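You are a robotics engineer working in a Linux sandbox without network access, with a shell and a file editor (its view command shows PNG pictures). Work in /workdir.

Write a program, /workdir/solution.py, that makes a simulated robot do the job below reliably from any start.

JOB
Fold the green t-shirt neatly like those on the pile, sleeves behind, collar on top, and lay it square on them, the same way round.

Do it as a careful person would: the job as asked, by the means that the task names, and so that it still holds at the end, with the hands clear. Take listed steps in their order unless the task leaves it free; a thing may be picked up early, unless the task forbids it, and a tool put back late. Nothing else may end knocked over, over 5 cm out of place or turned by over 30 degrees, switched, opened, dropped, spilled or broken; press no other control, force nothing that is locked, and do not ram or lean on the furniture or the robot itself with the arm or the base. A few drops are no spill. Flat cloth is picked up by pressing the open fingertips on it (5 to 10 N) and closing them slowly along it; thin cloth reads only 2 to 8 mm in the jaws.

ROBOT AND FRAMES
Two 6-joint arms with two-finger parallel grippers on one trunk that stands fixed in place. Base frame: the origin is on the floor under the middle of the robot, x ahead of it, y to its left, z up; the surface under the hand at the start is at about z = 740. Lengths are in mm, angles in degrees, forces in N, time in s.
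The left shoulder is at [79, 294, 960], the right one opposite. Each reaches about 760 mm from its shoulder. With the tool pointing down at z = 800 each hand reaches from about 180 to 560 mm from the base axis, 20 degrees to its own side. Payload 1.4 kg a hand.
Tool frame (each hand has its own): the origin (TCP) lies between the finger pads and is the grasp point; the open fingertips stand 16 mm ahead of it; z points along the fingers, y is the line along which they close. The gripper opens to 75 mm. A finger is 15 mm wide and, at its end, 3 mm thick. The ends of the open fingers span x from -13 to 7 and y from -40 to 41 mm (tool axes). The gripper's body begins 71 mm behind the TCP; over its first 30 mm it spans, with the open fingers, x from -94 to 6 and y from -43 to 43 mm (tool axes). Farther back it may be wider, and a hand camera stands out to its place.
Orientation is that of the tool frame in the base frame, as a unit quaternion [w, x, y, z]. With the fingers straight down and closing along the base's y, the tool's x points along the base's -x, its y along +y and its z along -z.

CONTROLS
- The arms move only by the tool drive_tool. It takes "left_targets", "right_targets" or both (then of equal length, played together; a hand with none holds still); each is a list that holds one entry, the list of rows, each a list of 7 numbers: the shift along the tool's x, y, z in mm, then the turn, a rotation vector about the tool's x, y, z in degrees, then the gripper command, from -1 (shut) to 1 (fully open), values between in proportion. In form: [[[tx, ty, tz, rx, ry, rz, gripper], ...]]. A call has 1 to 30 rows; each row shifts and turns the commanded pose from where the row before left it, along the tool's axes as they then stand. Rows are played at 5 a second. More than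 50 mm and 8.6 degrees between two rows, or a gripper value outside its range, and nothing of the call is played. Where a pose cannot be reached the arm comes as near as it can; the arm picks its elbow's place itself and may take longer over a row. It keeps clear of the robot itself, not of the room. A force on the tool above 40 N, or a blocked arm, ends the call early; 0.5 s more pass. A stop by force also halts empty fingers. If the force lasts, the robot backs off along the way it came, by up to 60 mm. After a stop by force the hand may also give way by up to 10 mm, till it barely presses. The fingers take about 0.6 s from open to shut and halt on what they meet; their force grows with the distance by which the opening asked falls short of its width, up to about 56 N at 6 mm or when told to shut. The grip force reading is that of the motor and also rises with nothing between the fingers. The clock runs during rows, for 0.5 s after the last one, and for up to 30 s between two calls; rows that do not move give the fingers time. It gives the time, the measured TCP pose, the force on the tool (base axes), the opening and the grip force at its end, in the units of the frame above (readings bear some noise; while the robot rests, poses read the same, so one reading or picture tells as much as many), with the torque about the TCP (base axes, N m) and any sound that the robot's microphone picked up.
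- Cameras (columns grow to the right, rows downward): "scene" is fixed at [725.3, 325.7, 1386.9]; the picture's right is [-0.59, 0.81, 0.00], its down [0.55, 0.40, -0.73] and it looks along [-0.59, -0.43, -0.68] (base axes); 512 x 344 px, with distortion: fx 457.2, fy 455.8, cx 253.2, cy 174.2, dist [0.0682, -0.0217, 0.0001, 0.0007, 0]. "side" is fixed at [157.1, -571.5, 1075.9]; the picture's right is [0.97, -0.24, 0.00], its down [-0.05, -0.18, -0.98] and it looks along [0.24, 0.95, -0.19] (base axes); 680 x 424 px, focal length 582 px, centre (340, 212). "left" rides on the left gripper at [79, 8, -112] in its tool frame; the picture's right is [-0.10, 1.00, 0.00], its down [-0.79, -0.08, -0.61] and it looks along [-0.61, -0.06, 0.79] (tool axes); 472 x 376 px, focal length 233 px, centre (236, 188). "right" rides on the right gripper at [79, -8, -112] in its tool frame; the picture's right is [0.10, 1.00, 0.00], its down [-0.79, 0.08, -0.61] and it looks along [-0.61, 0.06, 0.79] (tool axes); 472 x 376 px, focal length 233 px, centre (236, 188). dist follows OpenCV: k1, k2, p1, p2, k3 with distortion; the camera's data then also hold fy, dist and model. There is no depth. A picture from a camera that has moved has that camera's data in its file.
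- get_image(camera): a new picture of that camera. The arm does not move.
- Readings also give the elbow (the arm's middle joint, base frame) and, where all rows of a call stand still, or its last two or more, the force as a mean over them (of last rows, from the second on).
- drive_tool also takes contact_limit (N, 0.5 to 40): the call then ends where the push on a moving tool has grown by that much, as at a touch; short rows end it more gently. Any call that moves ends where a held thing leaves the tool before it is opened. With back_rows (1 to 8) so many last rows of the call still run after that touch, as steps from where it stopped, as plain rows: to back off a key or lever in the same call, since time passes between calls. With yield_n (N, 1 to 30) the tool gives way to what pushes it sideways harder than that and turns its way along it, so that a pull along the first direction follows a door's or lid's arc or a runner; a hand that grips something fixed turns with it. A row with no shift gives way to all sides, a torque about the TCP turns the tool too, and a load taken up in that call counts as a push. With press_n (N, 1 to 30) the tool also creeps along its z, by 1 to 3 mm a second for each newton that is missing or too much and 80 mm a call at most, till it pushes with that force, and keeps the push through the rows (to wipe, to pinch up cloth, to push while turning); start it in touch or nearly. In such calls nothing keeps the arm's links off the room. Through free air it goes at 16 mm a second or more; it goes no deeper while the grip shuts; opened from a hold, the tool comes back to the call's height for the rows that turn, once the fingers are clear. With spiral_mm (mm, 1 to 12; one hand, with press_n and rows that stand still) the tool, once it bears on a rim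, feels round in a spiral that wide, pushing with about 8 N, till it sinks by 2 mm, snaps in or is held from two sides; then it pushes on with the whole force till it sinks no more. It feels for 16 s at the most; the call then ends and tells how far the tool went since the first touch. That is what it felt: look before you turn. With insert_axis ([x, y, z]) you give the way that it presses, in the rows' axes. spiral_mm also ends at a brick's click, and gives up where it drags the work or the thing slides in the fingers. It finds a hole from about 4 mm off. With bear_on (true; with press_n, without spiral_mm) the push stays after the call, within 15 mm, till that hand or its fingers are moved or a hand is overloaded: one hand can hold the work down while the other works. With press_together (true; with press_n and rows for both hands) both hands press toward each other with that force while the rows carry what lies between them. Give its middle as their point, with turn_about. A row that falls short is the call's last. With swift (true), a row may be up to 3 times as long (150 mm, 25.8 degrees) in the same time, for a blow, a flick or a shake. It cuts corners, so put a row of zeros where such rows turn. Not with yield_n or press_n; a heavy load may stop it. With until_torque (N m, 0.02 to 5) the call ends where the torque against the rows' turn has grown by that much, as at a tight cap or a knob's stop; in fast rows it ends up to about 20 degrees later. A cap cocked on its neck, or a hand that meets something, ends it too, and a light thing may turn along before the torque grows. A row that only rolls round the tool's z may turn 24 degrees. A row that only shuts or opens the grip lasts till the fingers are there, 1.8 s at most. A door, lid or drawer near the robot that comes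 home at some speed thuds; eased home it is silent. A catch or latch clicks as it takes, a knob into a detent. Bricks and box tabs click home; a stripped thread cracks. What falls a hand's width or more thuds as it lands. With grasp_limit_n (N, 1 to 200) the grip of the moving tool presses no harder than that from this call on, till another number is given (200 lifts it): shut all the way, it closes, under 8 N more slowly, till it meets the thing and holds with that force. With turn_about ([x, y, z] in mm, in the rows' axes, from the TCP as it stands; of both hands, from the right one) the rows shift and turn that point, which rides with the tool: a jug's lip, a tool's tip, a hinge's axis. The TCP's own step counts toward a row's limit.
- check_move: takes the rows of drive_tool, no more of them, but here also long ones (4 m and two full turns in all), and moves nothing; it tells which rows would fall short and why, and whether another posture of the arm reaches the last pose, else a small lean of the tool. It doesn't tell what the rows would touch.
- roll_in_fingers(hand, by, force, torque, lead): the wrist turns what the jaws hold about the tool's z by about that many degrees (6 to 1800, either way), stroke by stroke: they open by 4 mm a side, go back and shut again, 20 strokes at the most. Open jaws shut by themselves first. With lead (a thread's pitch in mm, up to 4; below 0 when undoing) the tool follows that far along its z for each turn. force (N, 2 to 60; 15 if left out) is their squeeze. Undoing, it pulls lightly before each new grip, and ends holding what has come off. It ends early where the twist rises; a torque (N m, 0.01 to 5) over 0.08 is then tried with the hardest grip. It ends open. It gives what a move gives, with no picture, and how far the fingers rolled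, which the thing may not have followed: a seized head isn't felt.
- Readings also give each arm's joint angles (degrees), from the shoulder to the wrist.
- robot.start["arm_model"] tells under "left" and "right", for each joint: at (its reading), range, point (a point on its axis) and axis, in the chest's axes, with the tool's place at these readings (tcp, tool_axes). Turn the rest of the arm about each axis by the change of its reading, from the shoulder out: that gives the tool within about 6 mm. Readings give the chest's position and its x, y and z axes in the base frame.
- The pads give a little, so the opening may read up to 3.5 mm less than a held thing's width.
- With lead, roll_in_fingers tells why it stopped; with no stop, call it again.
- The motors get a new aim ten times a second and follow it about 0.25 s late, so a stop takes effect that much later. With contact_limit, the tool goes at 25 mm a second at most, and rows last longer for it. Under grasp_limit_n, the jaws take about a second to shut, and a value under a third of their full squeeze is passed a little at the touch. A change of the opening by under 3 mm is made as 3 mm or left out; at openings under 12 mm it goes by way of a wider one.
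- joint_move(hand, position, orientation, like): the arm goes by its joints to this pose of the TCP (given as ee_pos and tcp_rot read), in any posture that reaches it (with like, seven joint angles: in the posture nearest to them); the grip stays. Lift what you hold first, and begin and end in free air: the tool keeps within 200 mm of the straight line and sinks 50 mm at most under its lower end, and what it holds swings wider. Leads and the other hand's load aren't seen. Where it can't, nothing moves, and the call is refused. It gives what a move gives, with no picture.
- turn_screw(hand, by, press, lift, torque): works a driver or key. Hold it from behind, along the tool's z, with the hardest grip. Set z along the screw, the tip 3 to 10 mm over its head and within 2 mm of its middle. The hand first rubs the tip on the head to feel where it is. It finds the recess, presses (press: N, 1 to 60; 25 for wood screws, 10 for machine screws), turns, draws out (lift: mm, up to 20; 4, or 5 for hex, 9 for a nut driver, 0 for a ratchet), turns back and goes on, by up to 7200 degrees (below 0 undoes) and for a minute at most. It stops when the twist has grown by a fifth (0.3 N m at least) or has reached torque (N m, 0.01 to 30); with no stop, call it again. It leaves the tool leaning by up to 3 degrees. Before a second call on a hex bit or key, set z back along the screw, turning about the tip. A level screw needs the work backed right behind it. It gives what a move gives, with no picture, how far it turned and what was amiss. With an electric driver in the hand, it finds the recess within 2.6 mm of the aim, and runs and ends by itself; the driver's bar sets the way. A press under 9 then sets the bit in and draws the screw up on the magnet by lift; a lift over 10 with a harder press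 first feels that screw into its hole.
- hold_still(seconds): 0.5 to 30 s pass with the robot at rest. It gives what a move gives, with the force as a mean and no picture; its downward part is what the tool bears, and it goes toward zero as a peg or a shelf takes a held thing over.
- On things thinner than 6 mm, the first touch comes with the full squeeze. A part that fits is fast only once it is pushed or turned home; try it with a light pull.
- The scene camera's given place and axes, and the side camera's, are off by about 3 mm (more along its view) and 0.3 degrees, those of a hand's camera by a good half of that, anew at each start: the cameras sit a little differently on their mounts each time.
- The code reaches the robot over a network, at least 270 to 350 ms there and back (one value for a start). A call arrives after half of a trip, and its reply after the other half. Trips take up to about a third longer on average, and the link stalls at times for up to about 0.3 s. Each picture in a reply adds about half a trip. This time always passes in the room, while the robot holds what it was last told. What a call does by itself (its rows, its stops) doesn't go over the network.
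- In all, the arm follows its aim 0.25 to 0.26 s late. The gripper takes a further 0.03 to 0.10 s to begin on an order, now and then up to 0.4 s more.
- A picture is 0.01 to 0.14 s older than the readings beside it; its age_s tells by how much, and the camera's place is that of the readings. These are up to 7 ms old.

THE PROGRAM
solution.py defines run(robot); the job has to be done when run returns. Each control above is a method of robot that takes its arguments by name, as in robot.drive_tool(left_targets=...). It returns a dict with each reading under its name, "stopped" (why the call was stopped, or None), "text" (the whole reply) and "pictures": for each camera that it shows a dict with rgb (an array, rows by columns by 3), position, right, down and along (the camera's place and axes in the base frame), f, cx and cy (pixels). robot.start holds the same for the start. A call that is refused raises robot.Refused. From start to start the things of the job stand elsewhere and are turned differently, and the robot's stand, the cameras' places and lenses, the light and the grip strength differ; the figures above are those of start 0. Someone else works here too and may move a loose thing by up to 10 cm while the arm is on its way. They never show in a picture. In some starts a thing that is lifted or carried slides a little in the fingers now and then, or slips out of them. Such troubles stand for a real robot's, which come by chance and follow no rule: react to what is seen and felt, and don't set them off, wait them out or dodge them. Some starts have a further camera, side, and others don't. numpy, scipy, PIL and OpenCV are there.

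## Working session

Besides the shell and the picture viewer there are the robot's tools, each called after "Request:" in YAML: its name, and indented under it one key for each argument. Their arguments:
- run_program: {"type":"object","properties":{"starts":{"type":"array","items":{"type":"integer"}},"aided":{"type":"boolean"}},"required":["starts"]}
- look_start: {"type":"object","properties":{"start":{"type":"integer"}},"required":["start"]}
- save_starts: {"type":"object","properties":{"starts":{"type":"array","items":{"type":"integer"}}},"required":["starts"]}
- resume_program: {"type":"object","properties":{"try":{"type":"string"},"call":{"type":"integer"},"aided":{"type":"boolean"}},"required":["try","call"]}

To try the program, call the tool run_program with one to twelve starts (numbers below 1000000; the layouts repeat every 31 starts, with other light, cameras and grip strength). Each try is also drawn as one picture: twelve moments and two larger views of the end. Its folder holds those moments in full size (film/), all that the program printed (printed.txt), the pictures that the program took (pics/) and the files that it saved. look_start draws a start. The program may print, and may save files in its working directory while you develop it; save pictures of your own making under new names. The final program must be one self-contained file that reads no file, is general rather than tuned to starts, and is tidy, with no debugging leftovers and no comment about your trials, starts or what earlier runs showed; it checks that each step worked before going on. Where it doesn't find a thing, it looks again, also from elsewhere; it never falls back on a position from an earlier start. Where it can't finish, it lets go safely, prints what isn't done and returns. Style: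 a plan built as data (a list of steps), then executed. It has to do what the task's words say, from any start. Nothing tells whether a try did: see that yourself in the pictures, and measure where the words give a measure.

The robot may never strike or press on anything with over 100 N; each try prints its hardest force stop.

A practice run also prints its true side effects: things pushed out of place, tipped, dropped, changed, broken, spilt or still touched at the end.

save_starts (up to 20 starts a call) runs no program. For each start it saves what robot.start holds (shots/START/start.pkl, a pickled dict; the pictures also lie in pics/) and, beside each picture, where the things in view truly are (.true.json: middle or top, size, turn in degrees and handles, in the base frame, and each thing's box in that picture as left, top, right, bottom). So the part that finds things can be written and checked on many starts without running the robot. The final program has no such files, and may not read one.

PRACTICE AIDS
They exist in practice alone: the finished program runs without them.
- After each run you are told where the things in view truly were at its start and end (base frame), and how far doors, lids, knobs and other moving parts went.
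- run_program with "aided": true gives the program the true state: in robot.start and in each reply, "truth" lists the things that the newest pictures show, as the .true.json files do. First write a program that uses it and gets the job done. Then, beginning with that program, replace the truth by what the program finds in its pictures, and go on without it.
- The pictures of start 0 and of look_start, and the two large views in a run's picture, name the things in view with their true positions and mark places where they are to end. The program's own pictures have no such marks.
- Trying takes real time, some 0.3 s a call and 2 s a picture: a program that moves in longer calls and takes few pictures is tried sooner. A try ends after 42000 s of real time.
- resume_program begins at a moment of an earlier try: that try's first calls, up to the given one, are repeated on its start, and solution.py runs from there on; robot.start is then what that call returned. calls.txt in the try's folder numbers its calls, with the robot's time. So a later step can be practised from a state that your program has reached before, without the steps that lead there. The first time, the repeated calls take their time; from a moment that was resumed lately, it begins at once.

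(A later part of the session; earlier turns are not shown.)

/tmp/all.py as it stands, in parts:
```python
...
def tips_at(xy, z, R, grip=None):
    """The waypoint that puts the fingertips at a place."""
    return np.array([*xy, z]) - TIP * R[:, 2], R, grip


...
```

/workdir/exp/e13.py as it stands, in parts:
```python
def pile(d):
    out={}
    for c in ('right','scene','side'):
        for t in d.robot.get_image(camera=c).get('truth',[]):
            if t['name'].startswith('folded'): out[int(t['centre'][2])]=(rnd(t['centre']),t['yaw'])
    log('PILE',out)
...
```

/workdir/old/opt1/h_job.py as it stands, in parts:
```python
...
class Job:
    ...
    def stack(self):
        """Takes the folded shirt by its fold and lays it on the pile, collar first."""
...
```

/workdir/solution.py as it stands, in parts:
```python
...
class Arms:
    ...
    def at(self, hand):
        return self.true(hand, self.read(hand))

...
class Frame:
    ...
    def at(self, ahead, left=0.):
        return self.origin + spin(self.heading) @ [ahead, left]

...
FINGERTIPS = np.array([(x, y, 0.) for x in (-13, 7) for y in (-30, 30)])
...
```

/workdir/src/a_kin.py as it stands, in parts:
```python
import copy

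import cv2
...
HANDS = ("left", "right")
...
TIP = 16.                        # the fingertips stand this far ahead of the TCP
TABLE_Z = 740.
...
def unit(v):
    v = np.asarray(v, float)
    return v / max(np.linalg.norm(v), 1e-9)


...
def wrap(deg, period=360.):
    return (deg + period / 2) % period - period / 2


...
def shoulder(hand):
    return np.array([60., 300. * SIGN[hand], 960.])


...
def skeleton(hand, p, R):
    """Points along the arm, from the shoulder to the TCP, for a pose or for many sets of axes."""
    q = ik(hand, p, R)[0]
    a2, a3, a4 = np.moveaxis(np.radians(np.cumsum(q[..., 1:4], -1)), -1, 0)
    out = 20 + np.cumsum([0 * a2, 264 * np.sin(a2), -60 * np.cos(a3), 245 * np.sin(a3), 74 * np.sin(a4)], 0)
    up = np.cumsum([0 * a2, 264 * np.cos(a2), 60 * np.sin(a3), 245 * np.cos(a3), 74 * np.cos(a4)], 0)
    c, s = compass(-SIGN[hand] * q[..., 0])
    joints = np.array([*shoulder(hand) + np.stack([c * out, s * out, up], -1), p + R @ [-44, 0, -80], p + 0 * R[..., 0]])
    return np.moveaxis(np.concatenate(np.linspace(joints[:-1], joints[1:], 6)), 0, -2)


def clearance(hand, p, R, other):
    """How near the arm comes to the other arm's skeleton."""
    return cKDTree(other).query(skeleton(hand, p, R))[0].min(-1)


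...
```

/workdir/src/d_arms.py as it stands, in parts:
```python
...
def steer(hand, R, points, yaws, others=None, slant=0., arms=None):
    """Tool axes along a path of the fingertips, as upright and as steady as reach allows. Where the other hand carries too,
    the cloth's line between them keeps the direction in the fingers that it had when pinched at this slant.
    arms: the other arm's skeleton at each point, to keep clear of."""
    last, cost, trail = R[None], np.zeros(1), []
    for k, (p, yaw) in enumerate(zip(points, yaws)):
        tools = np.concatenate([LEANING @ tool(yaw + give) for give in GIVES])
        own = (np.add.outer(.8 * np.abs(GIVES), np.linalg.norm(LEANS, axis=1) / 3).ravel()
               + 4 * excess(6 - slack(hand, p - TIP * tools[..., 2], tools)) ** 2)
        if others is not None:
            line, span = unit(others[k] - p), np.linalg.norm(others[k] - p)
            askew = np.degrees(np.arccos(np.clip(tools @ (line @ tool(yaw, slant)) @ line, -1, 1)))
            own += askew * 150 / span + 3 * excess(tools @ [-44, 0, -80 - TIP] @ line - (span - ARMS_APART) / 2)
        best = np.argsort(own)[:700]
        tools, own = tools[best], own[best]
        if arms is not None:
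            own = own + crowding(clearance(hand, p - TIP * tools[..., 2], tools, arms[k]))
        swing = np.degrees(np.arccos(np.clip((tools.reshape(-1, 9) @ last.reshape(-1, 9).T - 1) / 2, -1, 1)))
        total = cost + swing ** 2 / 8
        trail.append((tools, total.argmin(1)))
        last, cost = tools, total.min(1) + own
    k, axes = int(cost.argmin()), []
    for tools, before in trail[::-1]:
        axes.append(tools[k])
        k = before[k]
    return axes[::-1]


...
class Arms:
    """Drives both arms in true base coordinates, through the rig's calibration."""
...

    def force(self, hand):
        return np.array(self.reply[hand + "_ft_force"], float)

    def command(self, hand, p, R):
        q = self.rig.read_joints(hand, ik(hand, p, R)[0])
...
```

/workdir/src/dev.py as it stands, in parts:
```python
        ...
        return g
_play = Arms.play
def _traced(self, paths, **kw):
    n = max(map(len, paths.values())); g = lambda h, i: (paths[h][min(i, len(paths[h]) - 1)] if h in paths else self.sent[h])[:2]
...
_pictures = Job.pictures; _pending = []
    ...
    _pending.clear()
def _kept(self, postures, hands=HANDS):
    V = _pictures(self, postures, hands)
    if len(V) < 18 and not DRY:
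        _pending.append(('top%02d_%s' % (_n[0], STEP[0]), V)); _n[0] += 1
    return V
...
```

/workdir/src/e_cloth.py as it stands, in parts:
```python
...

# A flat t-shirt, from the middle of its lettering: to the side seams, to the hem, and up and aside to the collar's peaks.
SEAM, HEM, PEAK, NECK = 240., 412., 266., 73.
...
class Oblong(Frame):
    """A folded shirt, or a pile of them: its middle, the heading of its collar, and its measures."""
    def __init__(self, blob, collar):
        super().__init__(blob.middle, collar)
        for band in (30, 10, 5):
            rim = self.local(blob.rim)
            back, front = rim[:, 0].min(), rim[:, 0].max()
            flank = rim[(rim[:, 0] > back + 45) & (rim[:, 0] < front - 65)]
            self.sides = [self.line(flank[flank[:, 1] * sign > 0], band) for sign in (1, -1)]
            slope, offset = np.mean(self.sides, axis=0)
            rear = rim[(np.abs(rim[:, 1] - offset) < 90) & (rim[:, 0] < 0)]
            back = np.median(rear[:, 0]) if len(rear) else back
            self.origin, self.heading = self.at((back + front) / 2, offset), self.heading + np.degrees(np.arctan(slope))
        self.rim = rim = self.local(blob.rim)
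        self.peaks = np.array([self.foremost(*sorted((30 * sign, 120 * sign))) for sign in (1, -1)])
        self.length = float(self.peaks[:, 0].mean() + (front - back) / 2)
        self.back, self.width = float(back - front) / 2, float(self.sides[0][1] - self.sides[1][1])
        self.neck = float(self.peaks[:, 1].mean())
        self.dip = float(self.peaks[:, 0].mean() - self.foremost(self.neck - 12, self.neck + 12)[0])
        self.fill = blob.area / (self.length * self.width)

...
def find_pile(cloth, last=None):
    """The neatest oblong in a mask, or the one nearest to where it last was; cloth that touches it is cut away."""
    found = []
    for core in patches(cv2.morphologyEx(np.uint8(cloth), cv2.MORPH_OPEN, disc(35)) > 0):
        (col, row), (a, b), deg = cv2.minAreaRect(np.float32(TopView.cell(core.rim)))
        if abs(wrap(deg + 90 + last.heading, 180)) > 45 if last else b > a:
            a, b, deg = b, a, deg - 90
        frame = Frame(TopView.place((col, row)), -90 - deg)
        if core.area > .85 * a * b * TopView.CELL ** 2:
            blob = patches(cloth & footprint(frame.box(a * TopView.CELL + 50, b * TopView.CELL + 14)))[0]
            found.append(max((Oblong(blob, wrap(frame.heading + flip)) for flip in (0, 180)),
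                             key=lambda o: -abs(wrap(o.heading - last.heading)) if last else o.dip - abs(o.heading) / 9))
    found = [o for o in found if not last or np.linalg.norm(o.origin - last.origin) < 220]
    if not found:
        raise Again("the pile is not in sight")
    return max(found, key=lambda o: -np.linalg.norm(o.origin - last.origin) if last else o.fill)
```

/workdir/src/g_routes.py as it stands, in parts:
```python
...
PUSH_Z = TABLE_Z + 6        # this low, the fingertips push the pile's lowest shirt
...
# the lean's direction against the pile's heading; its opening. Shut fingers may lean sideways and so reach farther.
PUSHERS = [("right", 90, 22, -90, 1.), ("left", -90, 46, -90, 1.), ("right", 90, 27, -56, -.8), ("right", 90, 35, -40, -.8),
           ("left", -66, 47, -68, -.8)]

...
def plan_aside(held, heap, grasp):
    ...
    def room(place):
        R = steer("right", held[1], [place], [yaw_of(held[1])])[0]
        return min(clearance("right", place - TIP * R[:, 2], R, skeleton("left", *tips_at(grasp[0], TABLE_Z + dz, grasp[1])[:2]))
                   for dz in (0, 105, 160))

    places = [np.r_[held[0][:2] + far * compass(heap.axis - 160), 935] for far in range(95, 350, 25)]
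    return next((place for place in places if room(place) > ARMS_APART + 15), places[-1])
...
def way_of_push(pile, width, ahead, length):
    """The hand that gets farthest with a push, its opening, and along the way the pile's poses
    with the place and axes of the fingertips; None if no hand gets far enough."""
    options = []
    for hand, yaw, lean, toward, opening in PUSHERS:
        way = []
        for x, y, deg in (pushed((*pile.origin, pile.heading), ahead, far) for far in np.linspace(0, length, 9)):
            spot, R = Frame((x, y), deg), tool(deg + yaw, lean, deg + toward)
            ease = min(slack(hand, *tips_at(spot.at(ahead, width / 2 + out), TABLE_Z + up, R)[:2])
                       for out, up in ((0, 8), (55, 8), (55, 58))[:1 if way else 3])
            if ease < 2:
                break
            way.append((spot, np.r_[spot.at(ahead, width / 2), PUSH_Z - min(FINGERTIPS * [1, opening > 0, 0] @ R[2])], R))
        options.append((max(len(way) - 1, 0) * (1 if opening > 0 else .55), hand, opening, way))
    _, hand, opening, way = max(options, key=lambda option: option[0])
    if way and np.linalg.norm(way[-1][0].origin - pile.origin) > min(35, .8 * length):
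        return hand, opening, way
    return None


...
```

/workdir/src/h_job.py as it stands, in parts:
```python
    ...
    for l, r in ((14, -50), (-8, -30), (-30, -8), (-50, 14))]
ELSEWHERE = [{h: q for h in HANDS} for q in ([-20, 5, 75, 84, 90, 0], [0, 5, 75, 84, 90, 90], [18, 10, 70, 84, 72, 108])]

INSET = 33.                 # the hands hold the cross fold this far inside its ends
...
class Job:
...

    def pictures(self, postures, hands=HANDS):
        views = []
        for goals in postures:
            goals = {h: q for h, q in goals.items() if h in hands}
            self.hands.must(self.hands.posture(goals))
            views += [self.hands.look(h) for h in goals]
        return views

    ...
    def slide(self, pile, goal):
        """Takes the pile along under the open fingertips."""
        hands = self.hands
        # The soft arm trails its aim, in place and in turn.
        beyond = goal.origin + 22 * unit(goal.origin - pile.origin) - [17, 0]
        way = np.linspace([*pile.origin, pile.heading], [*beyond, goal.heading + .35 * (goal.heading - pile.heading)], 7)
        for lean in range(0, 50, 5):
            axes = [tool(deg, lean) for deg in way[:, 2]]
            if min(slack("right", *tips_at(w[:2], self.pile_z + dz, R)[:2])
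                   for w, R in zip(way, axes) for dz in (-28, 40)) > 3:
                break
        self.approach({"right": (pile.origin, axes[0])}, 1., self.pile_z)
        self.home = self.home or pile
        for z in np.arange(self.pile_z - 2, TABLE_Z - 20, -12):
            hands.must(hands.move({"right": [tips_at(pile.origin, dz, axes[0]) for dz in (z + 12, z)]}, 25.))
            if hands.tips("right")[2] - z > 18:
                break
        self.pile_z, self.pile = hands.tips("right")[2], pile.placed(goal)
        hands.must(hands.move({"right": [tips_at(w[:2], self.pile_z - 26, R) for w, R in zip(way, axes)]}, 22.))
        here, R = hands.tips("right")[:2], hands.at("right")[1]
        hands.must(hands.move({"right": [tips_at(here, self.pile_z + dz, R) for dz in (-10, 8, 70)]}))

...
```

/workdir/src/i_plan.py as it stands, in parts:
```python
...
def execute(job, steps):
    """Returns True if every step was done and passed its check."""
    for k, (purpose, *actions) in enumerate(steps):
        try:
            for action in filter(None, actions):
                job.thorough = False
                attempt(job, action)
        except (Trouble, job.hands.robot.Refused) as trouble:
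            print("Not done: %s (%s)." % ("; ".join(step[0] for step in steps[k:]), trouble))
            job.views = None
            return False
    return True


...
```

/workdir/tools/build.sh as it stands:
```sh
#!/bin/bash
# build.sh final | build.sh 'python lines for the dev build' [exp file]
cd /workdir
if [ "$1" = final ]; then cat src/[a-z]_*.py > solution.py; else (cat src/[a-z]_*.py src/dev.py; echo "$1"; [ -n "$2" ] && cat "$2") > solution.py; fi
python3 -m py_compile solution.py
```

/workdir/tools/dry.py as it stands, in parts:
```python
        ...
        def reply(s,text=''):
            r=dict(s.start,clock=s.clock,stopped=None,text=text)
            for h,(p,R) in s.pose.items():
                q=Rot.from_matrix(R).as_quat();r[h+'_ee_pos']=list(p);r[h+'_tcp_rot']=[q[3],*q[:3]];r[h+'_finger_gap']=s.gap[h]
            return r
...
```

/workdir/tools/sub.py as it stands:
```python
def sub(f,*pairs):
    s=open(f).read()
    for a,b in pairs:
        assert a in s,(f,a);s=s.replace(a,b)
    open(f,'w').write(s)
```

```bash
cd /workdir && python3 - <<'E'
import sys; sys.path.insert(0,'tools')
from sub import sub
sub('src/a_kin.py',
('import copy\n','''"""Folds the green t-shirt and lays it on the pile.

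The heap is hung up by one side and laid out face up. Lifted by a line across its middle, the hem falls behind;
lifted by the right fold line, that flap and sleeve fall behind. The left flap is trailed onto the pile and the rest
is folded over it. For that both hands have to reach the pile, so it is slid nearer and afterwards pushed back.
"""
import copy
'''),
('''    joints = np.array([*shoulder(hand) + np.stack([c * out, s * out, up], -1), p + R @ [-44, 0, -80], p + 0 * R[..., 0]])
''','''    arm = shoulder(hand) + np.stack([c * out, s * out, up], -1)
    joints = np.array([*arm, p + R @ [-44, 0, -80], p + 0 * R[..., 0]])
'''))
sub('src/d_arms.py',
('''    """Tool axes along a path of the fingertips, as upright and as steady as reach allows. Where the other hand carries too,
    the cloth's line between them keeps the direction in the fingers that it had when pinched at this slant.
    arms: the other arm's skeleton at each point, to keep clear of."""''',
'''    """Tool axes along a path of the fingertips, as upright and as steady as reach allows. Where the other hand
    carries too, the cloth's line between them keeps the direction in the fingers that it had when pinched at this
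    slant. arms: the other arm's skeleton at each point, to keep clear of."""'''),
('''    def force(self, hand):
        return np.array(self.reply[hand + "_ft_force"], float)

''',''))
sub('src/e_cloth.py',
('''# A flat t-shirt, from the middle of its lettering: to the side seams, to the hem, and up and aside to the collar's peaks.''',
 '''# A flat t-shirt, from the middle of its lettering: to the side seams, to the hem, up and aside to the collar's peaks.'''),
('''        self.back, self.width = float(back - front) / 2, float(self.sides[0][1] - self.sides[1][1])''',
 '''        self.width = float(self.sides[0][1] - self.sides[1][1])'''),
('''    found = []
    for core in''','''    def right_way_round(oblong):
        return -abs(wrap(oblong.heading - last.heading)) if last else oblong.dip - abs(oblong.heading) / 9

    found = []
    for core in'''),
('''            found.append(max((Oblong(blob, wrap(frame.heading + flip)) for flip in (0, 180)),
                             key=lambda o: -abs(wrap(o.heading - last.heading)) if last else o.dip - abs(o.heading) / 9))''',
'''            found.append(max((Oblong(blob, wrap(frame.heading + flip)) for flip in (0, 180)), key=right_way_round))'''))
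sub('src/g_routes.py',
('''PUSHERS = [("right", 90, 22, -90, 1.), ("left", -90, 46, -90, 1.), ("right", 90, 27, -56, -.8), ("right", 90, 35, -40, -.8),
           ("left", -66, 47, -68, -.8)]''','''PUSHERS = [("right", 90, 22, -90, 1.), ("left", -90, 46, -90, 1.),
           ("right", 90, 27, -56, -.8), ("right", 90, 35, -40, -.8), ("left", -66, 47, -68, -.8)]'''),
('''        return min(clearance("right", place - TIP * R[:, 2], R, skeleton("left", *tips_at(grasp[0], TABLE_Z + dz, grasp[1])[:2]))
                   for dz in (0, 105, 160))

''','''        return clearance("right", place - TIP * R[:, 2], R, left_arm)

    left_arm = np.vstack([skeleton("left", *tips_at(grasp[0], TABLE_Z + dz, grasp[1])[:2]) for dz in (0, 105, 160)])
'''))
sub('src/h_job.py',
('''ELSEWHERE = [{h: q for h in HANDS} for q in ([-20, 5, 75, 84, 90, 0], [0, 5, 75, 84, 90, 90], [18, 10, 70, 84, 72, 108])]''',
'''ELSEWHERE = [{h: q for h in HANDS}
             for q in ([-20, 5, 75, 84, 90, 0], [0, 5, 75, 84, 90, 90], [18, 10, 70, 84, 72, 108])]'''),
('''    def pictures(self, postures, hands=HANDS):
        views = []
        for goals in postures:
            goals = {h: q for h, q in goals.items() if h in hands}
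''','''    def pictures(self, postures):
        views = []
        for goals in postures:
'''),
('''        beyond = goal.origin + 22 * unit(goal.origin - pile.origin) - [17, 0]
        way = np.linspace([*pile.origin, pile.heading], [*beyond, goal.heading + .35 * (goal.heading - pile.heading)], 7)
''','''        beyond = [*goal.origin + 22 * unit(goal.origin - pile.origin) - [14, 0],
                  goal.heading + .35 * (goal.heading - pile.heading)]
        way = np.linspace([*pile.origin, pile.heading], beyond, 7)
'''))
sub('src/i_plan.py',
('''    for k, (purpose, *actions) in enumerate(steps):''','''    for k, (_, *actions) in enumerate(steps):'''))
sub('src/dev.py',
('''_play = Arms.play
''','''Arms.force = lambda self, hand: np.array(self.reply[hand + "_ft_force"], float)
_play = Arms.play
'''),
('''def _kept(self, postures, hands=HANDS):
    V = _pictures(self, postures, hands)''','''def _kept(self, postures):
    V = _pictures(self, postures)'''))
E
awk 'length>120 {print FILENAME": "FNR": "length}' src/[a-z]_*.py; tools/build.sh '' && timeout 500 python3 tools/dry.py 0 5 14 19 2>&1 | tail -12; cat tools/dry.py | head -80
```

```text
src/g_routes.py: 86: 122
0 sim 349 awake 102 cpu 8 [] staging [470, -200] -10.0;  ; ;  home [-32, -5] 4
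5 sim 378 awake 122 cpu 9 [] staging [480, -200] -10.0;  ; ;  home [-17, -13] 6
14 sim 416 awake 117 cpu 9 [] staging [440, -170] -10.0;  ; ;  home [-23, -6] 3
19 sim 414 awake 133 cpu 9 [] staging [440, -170] -10.0;  ; ;  home [3, 6] -19
"""dry.py layout... : runs the dev build of solution.py against a fake robot and a fake world"""
import sys,os,pickle,time,numpy as np,cv2,io,contextlib
from scipy.spatial.transform import Rotation as Rot
src=open('/workdir/solution.py').read();LAY=pickle.load(open('/workdir/layouts.pkl','rb'));S=pickle.load(open('/workdir/shapes.pkl','rb'))
HALF=np.array([(0,0),(130,0),(200,-50),(300,-40),(300,0),(350,150),(368,166),(338,200),(338,280),(368,314),(350,330),(300,460),(0,470)],float)
BODY=lambda w:np.array([(-410,-232),(20,-235),(10,-290),(110,-320),(220,-240),(262,-74),(235,0),(200,w),(-400,w)],float)
LAY[19]['pile'][:]=[373,-344,1]
for n in map(int,sys.argv[1:]) if sys.argv[1:] else sorted(LAY):
    d=f'/tmp/dry/x_start{n}';os.makedirs(d,exist_ok=True);os.chdir(d);open('log.txt','w')
    G={'__name__':'sol'};exec(compile(src,'solution.py','exec'),G);L=LAY[n%31];spin=G['spin'];step=G['STEP']
    st=pickle.load(open(f'/workdir/shots/{n%31}/start.pkl','rb'));W=dict(shirt=L['heap'].copy(),pile=L['pile'].copy(),awake=0)
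    class Fake:
        class Refused(Exception): pass
        start=dict(st);clock=0
        pose={h:(np.array(st[h+'_ee_pos'],float),G['quat'](st[h+'_tcp_rot'])) for h in G['HANDS']};gap={'left':75,'right':75}
        def reply(s,text=''):
            r=dict(s.start,clock=s.clock,stopped=None,text=text)
            for h,(p,R) in s.pose.items():
                q=Rot.from_matrix(R).as_quat();r[h+'_ee_pos']=list(p);r[h+'_tcp_rot']=[q[3],*q[:3]];r[h+'_finger_gap']=s.gap[h]
            return r
        def drive_tool(s,**k):
            m=3 if k.get('swift') else 1;was=dict(s.pose)
            for h in G['HANDS']:
                if h+'_targets' not in k: continue
                rows=k[h+'_targets'][0];assert 1<=len(rows)<=30
                for r in rows:
                    assert np.linalg.norm(r[:3])<=50*m and np.linalg.norm(r[3:6])<=8.6*m and -1<=r[6]<=1,r
                    p,R=s.pose[h];s.pose[h]=(p+R@r[:3],R@Rot.from_rotvec(r[3:6],degrees=True).as_matrix());s.gap[h]=max(6,37.5*(1+r[6]))
            s.clock+=.2*len(rows)+.8
            if min(s.gap.values())<10: W['awake']+=.2*len(rows)+.8
            (p0,R0),(p1,R1)=was['right'],s.pose['right'];t0,t1=p0+16*R0[:,2],p1+16*R1[:,2]
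            if step[0] in('fetch_pile','make_room') and max(t0[2],t1[2])<765: W['pile']+=[*(t1-t0)[:2],(G['yaw_of'](R1)-G['yaw_of'](R0))*.72];W['pile'][:2]-=(22*G['unit']((t1-t0)[:2])-[14,0])*(np.linalg.norm((t1-t0)[:2])>30)
            if step[0]=='return_pile' and max(t0[2],t1[2])<748: pass
            for h in [h for h in G['HANDS'] if step[0]=='return_pile' and h+'_targets' in k]:
                p,R=was[h]
                for r in k[h+'_targets'][0]:
                    p,R=p+R@r[:3],R@Rot.from_rotvec(r[3:6],degrees=True).as_matrix();t=p+16*R[:,2]
                    if t[2]>763: continue
                    for s_ in list((1,-1) if r[6]>0 else (0,0))*30:
                        P=G['Frame'](W['pile'][:2],W['pile'][2]);a,l=P.local(t[:2]+s_*37*R[:2,1]);pen=min(150-l,2)
                        if pen>0: d=pen/(1+a*a/16000);W['pile']=np.r_[P.at(0,-d),P.heading-np.degrees(d*a/16000)]
            return s.reply()
        def hold_still(s,seconds): s.clock+=seconds;return s.reply()
        def get_image(s,camera): return dict(stopped=None,text='',clock=s.clock,pictures={camera:st['pictures'][camera]})
    def top(self,views,table,z=743):
        c=W['pile'];self.cloth=G['footprint'](c[:2]+S['pile']@spin(c[2]).T)
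        if W['shirt'] is not None: self.cloth|=G['footprint'](W['shirt'])
        self.seen=np.ones_like(self.cloth);self.print=G['footprint'](G['Frame'](c[:2] if 'text' not in W else W['text'].at(52),0).box(50,100))
    G['TopView'].__init__=top
    G['Rig'].fit=lambda self,V:(self.x.__setitem__(slice(0,4),L['table']),.9)[1]
    G['read_lettering']=lambda v,sign,z:W['text'] if hasattr(v,'call') and W.get('hov')==v.call-1 or step[0] in('spread',) else None
    hov=G['Hands'].hover
    def hovered(s,*a,**k): hov(s,*a,**k);W['hov']=G['_calls'][0]
    G['Hands'].hover=hovered
    H=G['Hands'];span,tips,release,haul=H.span,H.tips,H.release,H.haul
    H.span=lambda s:min(span(s),{'spread':556,'fold_across':412}.get(step[0],285))
    H.tips=lambda s,h:np.maximum(tips(s,h),[-1e9,-1e9,779 if step[0] in('fetch_pile','make_room') else 0])
    def hauled(s,tracks,*aa,**kk):
        a={h:s.tips(h)[:2] for h in tracks};haul(s,tracks,*aa,**kk)
        if step[0]=='draw_heap_near':
            sh=s.tips('right')[:2]-a['right'];ax=ax0=G['heading'](W['shirt'].mean(0)-a['right'])
            for _ in range(8): ax-=np.degrees(G['compass'](ax+90)@sh/8/350)
            W['shirt']=a['right']+sh+(W['shirt']-a['right'])@spin(ax-ax0).T
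    def released(s,*hands,**k):
        m=(s.at('left')[0]+s.at('right')[0])[:2]/2;r=s.at('right')[0][:2];hd=G['heading'](m-r)-90;release(s,*hands,**k);W['awake']+=5
        F=G['Frame']
        if step[0]=='spread': W['text']=F(m+[-176,-93],-93.5);W['shirt']=W['text'].origin+BODY(200)@spin(-93.5).T
        if step[0]=='straighten': W['text']=F((r[0]+208,W['text'].origin[1]),-90);W['shirt']=W['text'].origin+BODY(238)@spin(-90).T
        if step[0]=='fold_across': W['shirt']=r+(HALF-[18,20])@spin(hd).T;W['text']=F(F(r,hd).at(77,220),hd)
        if step[0]=='fold_sides': W['shirt']=None;W['text']=F(F(W['pile'][:2],W['pile'][2]).at(-85),W['pile'][2])
    wipe=H.wipe
    def wiped(s,*a):
        wipe(s,*a);W['text']=G['Frame']((s.tips('right')[0]+228,W['text'].origin[1]),-86);W['shirt']=W['text'].origin+BODY(238)@spin(-86).T
    H.haul,H.release,H.wipe=hauled,released,wiped
    t=time.time();f=Fake();o=io.StringIO()
    with contextlib.redirect_stdout(o): G['run'](f)
    flags=[];cur=''
    import re
    for l in open('log.txt'):
        if l.startswith('=='): cur=l[3:-1]
```

```bash
cd /workdir && python3 - <<'E'
import sys; sys.path.insert(0,'tools')
from sub import sub
sub('src/g_routes.py',
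('''            way.append((spot, np.r_[spot.at(ahead, width / 2), PUSH_Z - min(FINGERTIPS * [1, opening > 0, 0] @ R[2])], R))
''','''            lowest = min(FINGERTIPS * [1, opening > 0, 0] @ R[2])
            way.append((spot, np.r_[spot.at(ahead, width / 2), PUSH_Z - lowest], R))
'''))
E
tools/build.sh '' && timeout 500 python3 tools/dry.py 1 2 2>&1 | tail -4; tools/build.sh final; mkdir -p old/v052 && cp src/*.py old/v052/; cp solution.py old/final052.py; wc solution.py; md5sum solution.py
```

```text
1 sim 402 awake 120 cpu 9 [] staging [450, -180] -10.0;  ; ;  home [-18, -20] 5
2 sim 391 awake 102 cpu 9 [] staging [450, -210] -10.0;  ; ;  home [-20, -16] 3
 1503  9827 74494 solution.py
e37b8c7e6eb8da8ef5c83f21f68681ef  solution.py
```

Request:
run_program:
  starts: [775,776,777,778,779,780,781,783,784,785,786,787]

```text
start 775: the program ran to its end; ended at 437 s after 326 calls; force stops 0; side effects: none; picture: runs/052_start775/film.png
truly, at the start (base frame, mm): green t-shirt middle [424.0, 78.0, 761.0], its own corners (two of the hem, then the upper outer ends) [[334.0, 194.0, 741.0], [448.0, 84.0, 745.0], [302.0, 122.0, 744.0], [417.0, 260.0, 741.0]], the middle of its top edge [537.0, 116.0, 741.0], 24% lying open; folded green t-shirt middle [508.0, -434.0, 769.0], turned -84.0 degrees; folded green t-shirt middle [511.0, -424.0, 749.0], turned -86.0 degrees
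truly, at the end (base frame, mm): green t-shirt middle [499.0, -434.0, 791.0], its own corners (two of the hem, then the upper outer ends) [[636.0, -401.0, 784.0], [631.0, -462.0, 787.0], [530.0, -373.0, 788.0], [570.0, -481.0, 780.0]], the middle of its top edge [685.0, -413.0, 781.0], 28% lying open; folded green t-shirt middle [519.0, -428.0, 769.0], turned -84.0 degrees; folded green t-shirt middle [521.0, -413.0, 749.0], turned -86.0 degrees
The shirt is folded and lies on the pile.

start 776: the program ran to its end; ended at 456 s after 331 calls; force stops 0; side effects: none; picture: runs/052_start776/film.png
truly, at the start (base frame, mm): green t-shirt middle [406.0, 56.0, 761.0], its own corners (two of the hem, then the upper outer ends) [[277.0, 124.0, 741.0], [425.0, 71.0, 745.0], [277.0, 46.0, 744.0], [325.0, 218.0, 741.0]], the middle of its top edge [493.0, 137.0, 741.0], 24% lying open; folded green t-shirt middle [423.0, -490.0, 769.0], turned -87.0 degrees; folded green t-shirt middle [427.0, -483.0, 749.0], turned -89.0 degrees
truly, at the end (base frame, mm): green t-shirt middle [416.0, -475.0, 791.0], its own corners (two of the hem, then the upper outer ends) [[566.0, -452.0, 781.0], [529.0, -542.0, 788.0], [460.0, -420.0, 789.0], [470.0, -512.0, 780.0]], the middle of its top edge [600.0, -484.0, 781.0], 29% lying open; folded green t-shirt middle [429.0, -474.0, 769.0], turned -91.0 degrees; folded green t-shirt middle [433.0, -466.0, 749.0], turned -93.0 degrees
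The shirt is folded and lies on the pile.

start 777: the program ran to its end; ended at 521 s after 379 calls; force stops 0; side effects: none; picture: runs/052_start777/film.png
truly, at the start (base frame, mm): green t-shirt middle [455.0, 87.0, 761.0], its own corners (two of the hem, then the upper outer ends) [[319.0, 140.0, 741.0], [473.0, 104.0, 745.0], [328.0, 62.0, 744.0], [356.0, 239.0, 741.0]], the middle of its top edge [533.0, 177.0, 741.0], 24% lying open; folded green t-shirt middle [462.0, -370.0, 769.0], turned -96.0 degrees; folded green t-shirt middle [466.0, -371.0, 749.0], turned -99.0 degrees
truly, at the end (base frame, mm): green t-shirt middle [423.0, -367.0, 790.0], its own corners (two of the hem, then the upper outer ends) [[499.0, -399.0, 789.0], [552.0, -455.0, 781.0], [478.0, -341.0, 791.0], [473.0, -387.0, 780.0]], the middle of its top edge [616.0, -384.0, 781.0], 30% lying open; folded green t-shirt middle [464.0, -374.0, 769.0], turned -101.0 degrees; folded green t-shirt middle [467.0, -369.0, 749.0], turned -103.0 degrees
The shirt is folded and lies on the pile.

start 778: the program ran to its end; ended at 500 s after 377 calls; force stops 0; side effects: none; picture: runs/052_start778/film.png
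truly, at the start (base frame, mm): green t-shirt middle [458.0, 9.0, 761.0], its own corners (two of the hem, then the upper outer ends) [[336.0, 90.0, 741.0], [479.0, 22.0, 745.0], [328.0, 12.0, 744.0], [394.0, 179.0, 741.0]], the middle of its top edge [553.0, 80.0, 741.0], 24% lying open; folded green t-shirt middle [451.0, -436.0, 769.0], turned -76.0 degrees; folded green t-shirt middle [452.0, -428.0, 749.0], turned -79.0 degrees
truly, at the end (base frame, mm): green t-shirt middle [432.0, -436.0, 791.0], its own corners (two of the hem, then the upper outer ends) [[572.0, -390.0, 783.0], [556.0, -467.0, 786.0], [469.0, -386.0, 788.0], [474.0, -464.0, 780.0]], the middle of its top edge [611.0, -389.0, 782.0], 28% lying open; folded green t-shirt middle [458.0, -436.0, 769.0], turned -81.0 degrees; folded green t-shirt middle [459.0, -420.0, 749.0], turned -83.0 degrees
The shirt is folded and lies on the pile.

start 779: the program ran to its end; ended at 473 s after 327 calls; force stops 0; side effects: none; picture: runs/052_start779/film.png
truly, at the start (base frame, mm): green t-shirt middle [377.0, 16.0, 761.0], its own corners (two of the hem, then the upper outer ends) [[294.0, 136.0, 741.0], [401.0, 20.0, 745.0], [257.0, 67.0, 744.0], [380.0, 197.0, 741.0]], the middle of its top edge [492.0, 46.0, 741.0], 24% lying open; folded green t-shirt middle [439.0, -482.0, 769.0], turned -80.0 degrees; folded green t-shirt middle [441.0, -470.0, 749.0], turned -82.0 degrees
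truly, at the end (base frame, mm): green t-shirt middle [433.0, -479.0, 792.0], its own corners (two of the hem, then the upper outer ends) [[560.0, -460.0, 783.0], [574.0, -516.0, 781.0], [489.0, -477.0, 803.0], [480.0, -515.0, 780.0]], the middle of its top edge [618.0, -444.0, 781.0], 28% lying open; folded green t-shirt middle [450.0, -474.0, 769.0], turned -83.0 degrees; folded green t-shirt middle [450.0, -458.0, 749.0], turned -85.0 degrees
The shirt is folded and lies on the pile.

start 780: the program ran to its end; ended at 526 s after 379 calls; force stops 0; side effects: none; picture: runs/052_start780/film.png
truly, at the start (base frame, mm): green t-shirt middle [442.0, 91.0, 761.0], its own corners (two of the hem, then the upper outer ends) [[342.0, 197.0, 741.0], [465.0, 98.0, 745.0], [316.0, 123.0, 744.0], [418.0, 271.0, 741.0]], the middle of its top edge [550.0, 139.0, 741.0], 24% lying open
truly, at the end (base frame, mm): green t-shirt middle [464.0, -450.0, 791.0], its own corners (two of the hem, then the upper outer ends) [[593.0, -459.0, 790.0], [597.0, -555.0, 781.0], [496.0, -399.0, 795.0], [507.0, -506.0, 781.0]], the middle of its top edge [642.0, -482.0, 781.0], 28% lying open; folded green t-shirt middle [501.0, -449.0, 769.0], turned -99.0 degrees; folded green t-shirt middle [504.0, -445.0, 749.0], turned -101.0 degrees
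The shirt is folded and lies on the pile.

start 781: the program ran to its end; ended at 490 s after 381 calls; force stops 0; side effects: none; picture: runs/052_start781/film.png
truly, at the start (base frame, mm): green t-shirt middle [434.0, 30.0, 761.0], its own corners (two of the hem, then the upper outer ends) [[324.0, 126.0, 741.0], [456.0, 40.0, 745.0], [306.0, 50.0, 744.0], [392.0, 207.0, 741.0]], the middle of its top edge [538.0, 88.0, 741.0], 24% lying open; folded green t-shirt middle [454.0, -556.0, 769.0], turned -95.0 degrees; folded green t-shirt middle [458.0, -559.0, 749.0], turned -98.0 degrees
truly, at the end (base frame, mm): green t-shirt middle [433.0, -559.0, 791.0], its own corners (two of the hem, then the upper outer ends) [[574.0, -550.0, 781.0], [526.0, -611.0, 789.0], [483.0, -504.0, 790.0], [469.0, -606.0, 780.0]], the middle of its top edge [615.0, -568.0, 781.0], 28% lying open; folded green t-shirt middle [459.0, -554.0, 769.0], turned -94.0 degrees; folded green t-shirt middle [463.0, -553.0, 749.0], turned -96.0 degrees
The shirt is folded and lies on the pile.

start 783: the program ran to its end; ended at 486 s after 355 calls; force stops 0; side effects: none; picture: runs/052_start783/film.png
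truly, at the start (base frame, mm): green t-shirt middle [389.0, -13.0, 761.0], its own corners (two of the hem, then the upper outer ends) [[249.0, 29.0, 741.0], [405.0, 5.0, 745.0], [264.0, -48.0, 744.0], [279.0, 131.0, 741.0]], the middle of its top edge [460.0, 82.0, 741.0], 24% lying open
truly, at the end (base frame, mm): green t-shirt middle [434.0, -528.0, 791.0], its own corners (two of the hem, then the upper outer ends) [[549.0, -464.0, 788.0], [584.0, -567.0, 787.0], [469.0, -477.0, 795.0], [480.0, -519.0, 780.0]], the middle of its top edge [604.0, -462.0, 781.0], 29% lying open; folded green t-shirt middle [454.0, -521.0, 769.0], turned -70.0 degrees; folded green t-shirt middle [452.0, -522.0, 749.0], turned -72.0 degrees
The shirt is folded and lies on the pile.

start 784: the program ran to its end; ended at 524 s after 405 calls; force stops 0; side effects: none; picture: runs/052_start784/film.png
truly, at the start (base frame, mm): green t-shirt middle [399.0, -26.0, 761.0], its own corners (two of the hem, then the upper outer ends) [[283.0, 63.0, 741.0], [420.0, -15.0, 745.0], [270.0, -14.0, 744.0], [347.0, 148.0, 741.0]], the middle of its top edge [499.0, 39.0, 741.0], 24% lying open
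truly, at the end (base frame, mm): green t-shirt middle [487.0, -424.0, 791.0], its own corners (two of the hem, then the upper outer ends) [[636.0, -381.0, 784.0], [614.0, -442.0, 782.0], [520.0, -375.0, 791.0], [554.0, -450.0, 780.0]], the middle of its top edge [666.0, -397.0, 781.0], 29% lying open; folded green t-shirt middle [495.0, -423.0, 769.0], turned -80.0 degrees; folded green t-shirt middle [495.0, -408.0, 749.0], turned -83.0 degrees
The shirt is folded and lies on the pile.

start 785: the program ran to its end; ended at 478 s after 355 calls; force stops 0; side effects: none; picture: runs/052_start785/film.png
truly, at the start (base frame, mm): green t-shirt middle [438.0, -28.0, 761.0], its own corners (two of the hem, then the upper outer ends) [[363.0, 98.0, 741.0], [462.0, -25.0, 745.0], [322.0, 31.0, 744.0], [452.0, 153.0, 741.0]], the middle of its top edge [554.0, -4.0, 741.0], 24% lying open
truly, at the end (base frame, mm): green t-shirt middle [474.0, -506.0, 792.0], its own corners (two of the hem, then the upper outer ends) [[605.0, -537.0, 781.0], [579.0, -607.0, 781.0], [541.0, -481.0, 789.0], [495.0, -548.0, 780.0]], the middle of its top edge [648.0, -561.0, 781.0], 28% lying open; folded green t-shirt middle [509.0, -513.0, 769.0], turned -109.0 degrees; folded green t-shirt middle [512.0, -484.0, 749.0], turned -96.0 degrees
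The shirt is folded and lies on the pile.

start 786: the program ran to its end; ended at 493 s after 381 calls; force stops 0; side effects: none; picture: runs/052_start786/film.png
truly, at the start (base frame, mm): green t-shirt middle [506.0, -82.0, 761.0], its own corners (two of the hem, then the upper outer ends) [[386.0, 1.0, 741.0], [527.0, -70.0, 745.0], [376.0, -76.0, 744.0], [445.0, 89.0, 741.0]], the middle of its top edge [602.0, -12.0, 741.0], 24% lying open
truly, at the end (base frame, mm): green t-shirt middle [452.0, -622.0, 791.0], its own corners (two of the hem, then the upper outer ends) [[609.0, -581.0, 781.0], [573.0, -705.0, 785.0], [496.0, -579.0, 789.0], [503.0, -662.0, 780.0]], the middle of its top edge [629.0, -627.0, 781.0], 28% lying open; folded green t-shirt middle [478.0, -610.0, 769.0], turned -92.0 degrees; folded green t-shirt middle [483.0, -599.0, 749.0], turned -91.0 degrees
The shirt is folded and lies on the pile.

start 787: the program ran to its end; ended at 510 s after 375 calls; force stops 0; side effects: none; picture: runs/052_start787/film.png
truly, at the start (base frame, mm): green t-shirt middle [407.0, 17.0, 761.0], its own corners (two of the hem, then the upper outer ends) [[277.0, 84.0, 741.0], [426.0, 32.0, 745.0], [278.0, 6.0, 744.0], [324.0, 179.0, 741.0]], the middle of its top edge [494.0, 99.0, 741.0], 24% lying open; folded green t-shirt middle [495.0, -426.0, 769.0], turned -107.0 degrees; folded green t-shirt middle [498.0, -416.0, 749.0], turned -109.0 degrees
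truly, at the end (base frame, mm): green t-shirt middle [462.0, -424.0, 790.0], its own corners (two of the hem, then the upper outer ends) [[584.0, -441.0, 781.0], [580.0, -519.0, 781.0], [506.0, -421.0, 793.0], [489.0, -477.0, 780.0]], the middle of its top edge [644.0, -463.0, 781.0], 29% lying open; folded green t-shirt middle [498.0, -436.0, 769.0], turned -106.0 degrees; folded green t-shirt middle [501.0, -423.0, 749.0], turned -109.0 degrees
The shirt is folded and lies on the pile.
```

```bash
cd /workdir; md5sum solution.py; ls runs/052_start785 runs/052_start785/film; ls runs/052_start785/pics | head -8; ls runs/052_start785/pics | wc -l; head -c 600 runs/052_start785/calls.txt; cat runs/052_start785/pics/$(ls runs/052_start785/pics | grep json | sed -n 8p)
```

```text
e37b8c7e6eb8da8ef5c83f21f68681ef  solution.py
runs/052_start785:
calls.txt
film
film.png
pics
printed.txt
solution.py

runs/052_start785/film:
00_0s.png
01_24s.png
02_46s.png
03_70s.png
04_99s.png
05_127s.png
06_163s.png
07_205s.png
08_254s.png
09_317s.png
10_396s.png
11_478s.png
000_left.json
000_left.png
000_right.json
000_right.png
000_scene.json
000_scene.png
000_side.json
000_side.png
310
1 1.3 s drive_tool
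2 1.7 s get_image
3 2.1 s get_image
4 4.4 s drive_tool
5 4.7 s get_image
6 5.2 s get_image
7 6.8 s drive_tool
8 7.2 s get_image
9 7.6 s get_image
10 9.4 s drive_tool
11 9.7 s get_image
12 10.2 s get_image
13 12.6 s drive_tool
14 12.9 s get_image
15 13.4 s get_image
16 14.9 s drive_tool
17 15.3 s get_image
18 15.7 s get_image
19 17.3 s drive_tool
20 17.6 s get_image
21 18.1 s get_image
22 19.5 s drive_tool
23 19.8 s get_image
24 20.3 s get_image
25 21.7 s drive_tool
26 22.0 s get_image
27 22.5 s get_image
28 23.9 s drive_tool
29 24.2 s get_image
30 24.6 s get_image
31 26.8 s {"position": [447.6, -403.3, 1159.7], "right": [-0.9497, -0.089, -0.3002], "down": [-0.2905, 0.6076, 0.7392], "along": [0.1166, 0.7893, -0.6029], "f": 233.4, "cx": 236.0, "cy": 188.0, "age_s": 0.049}
```

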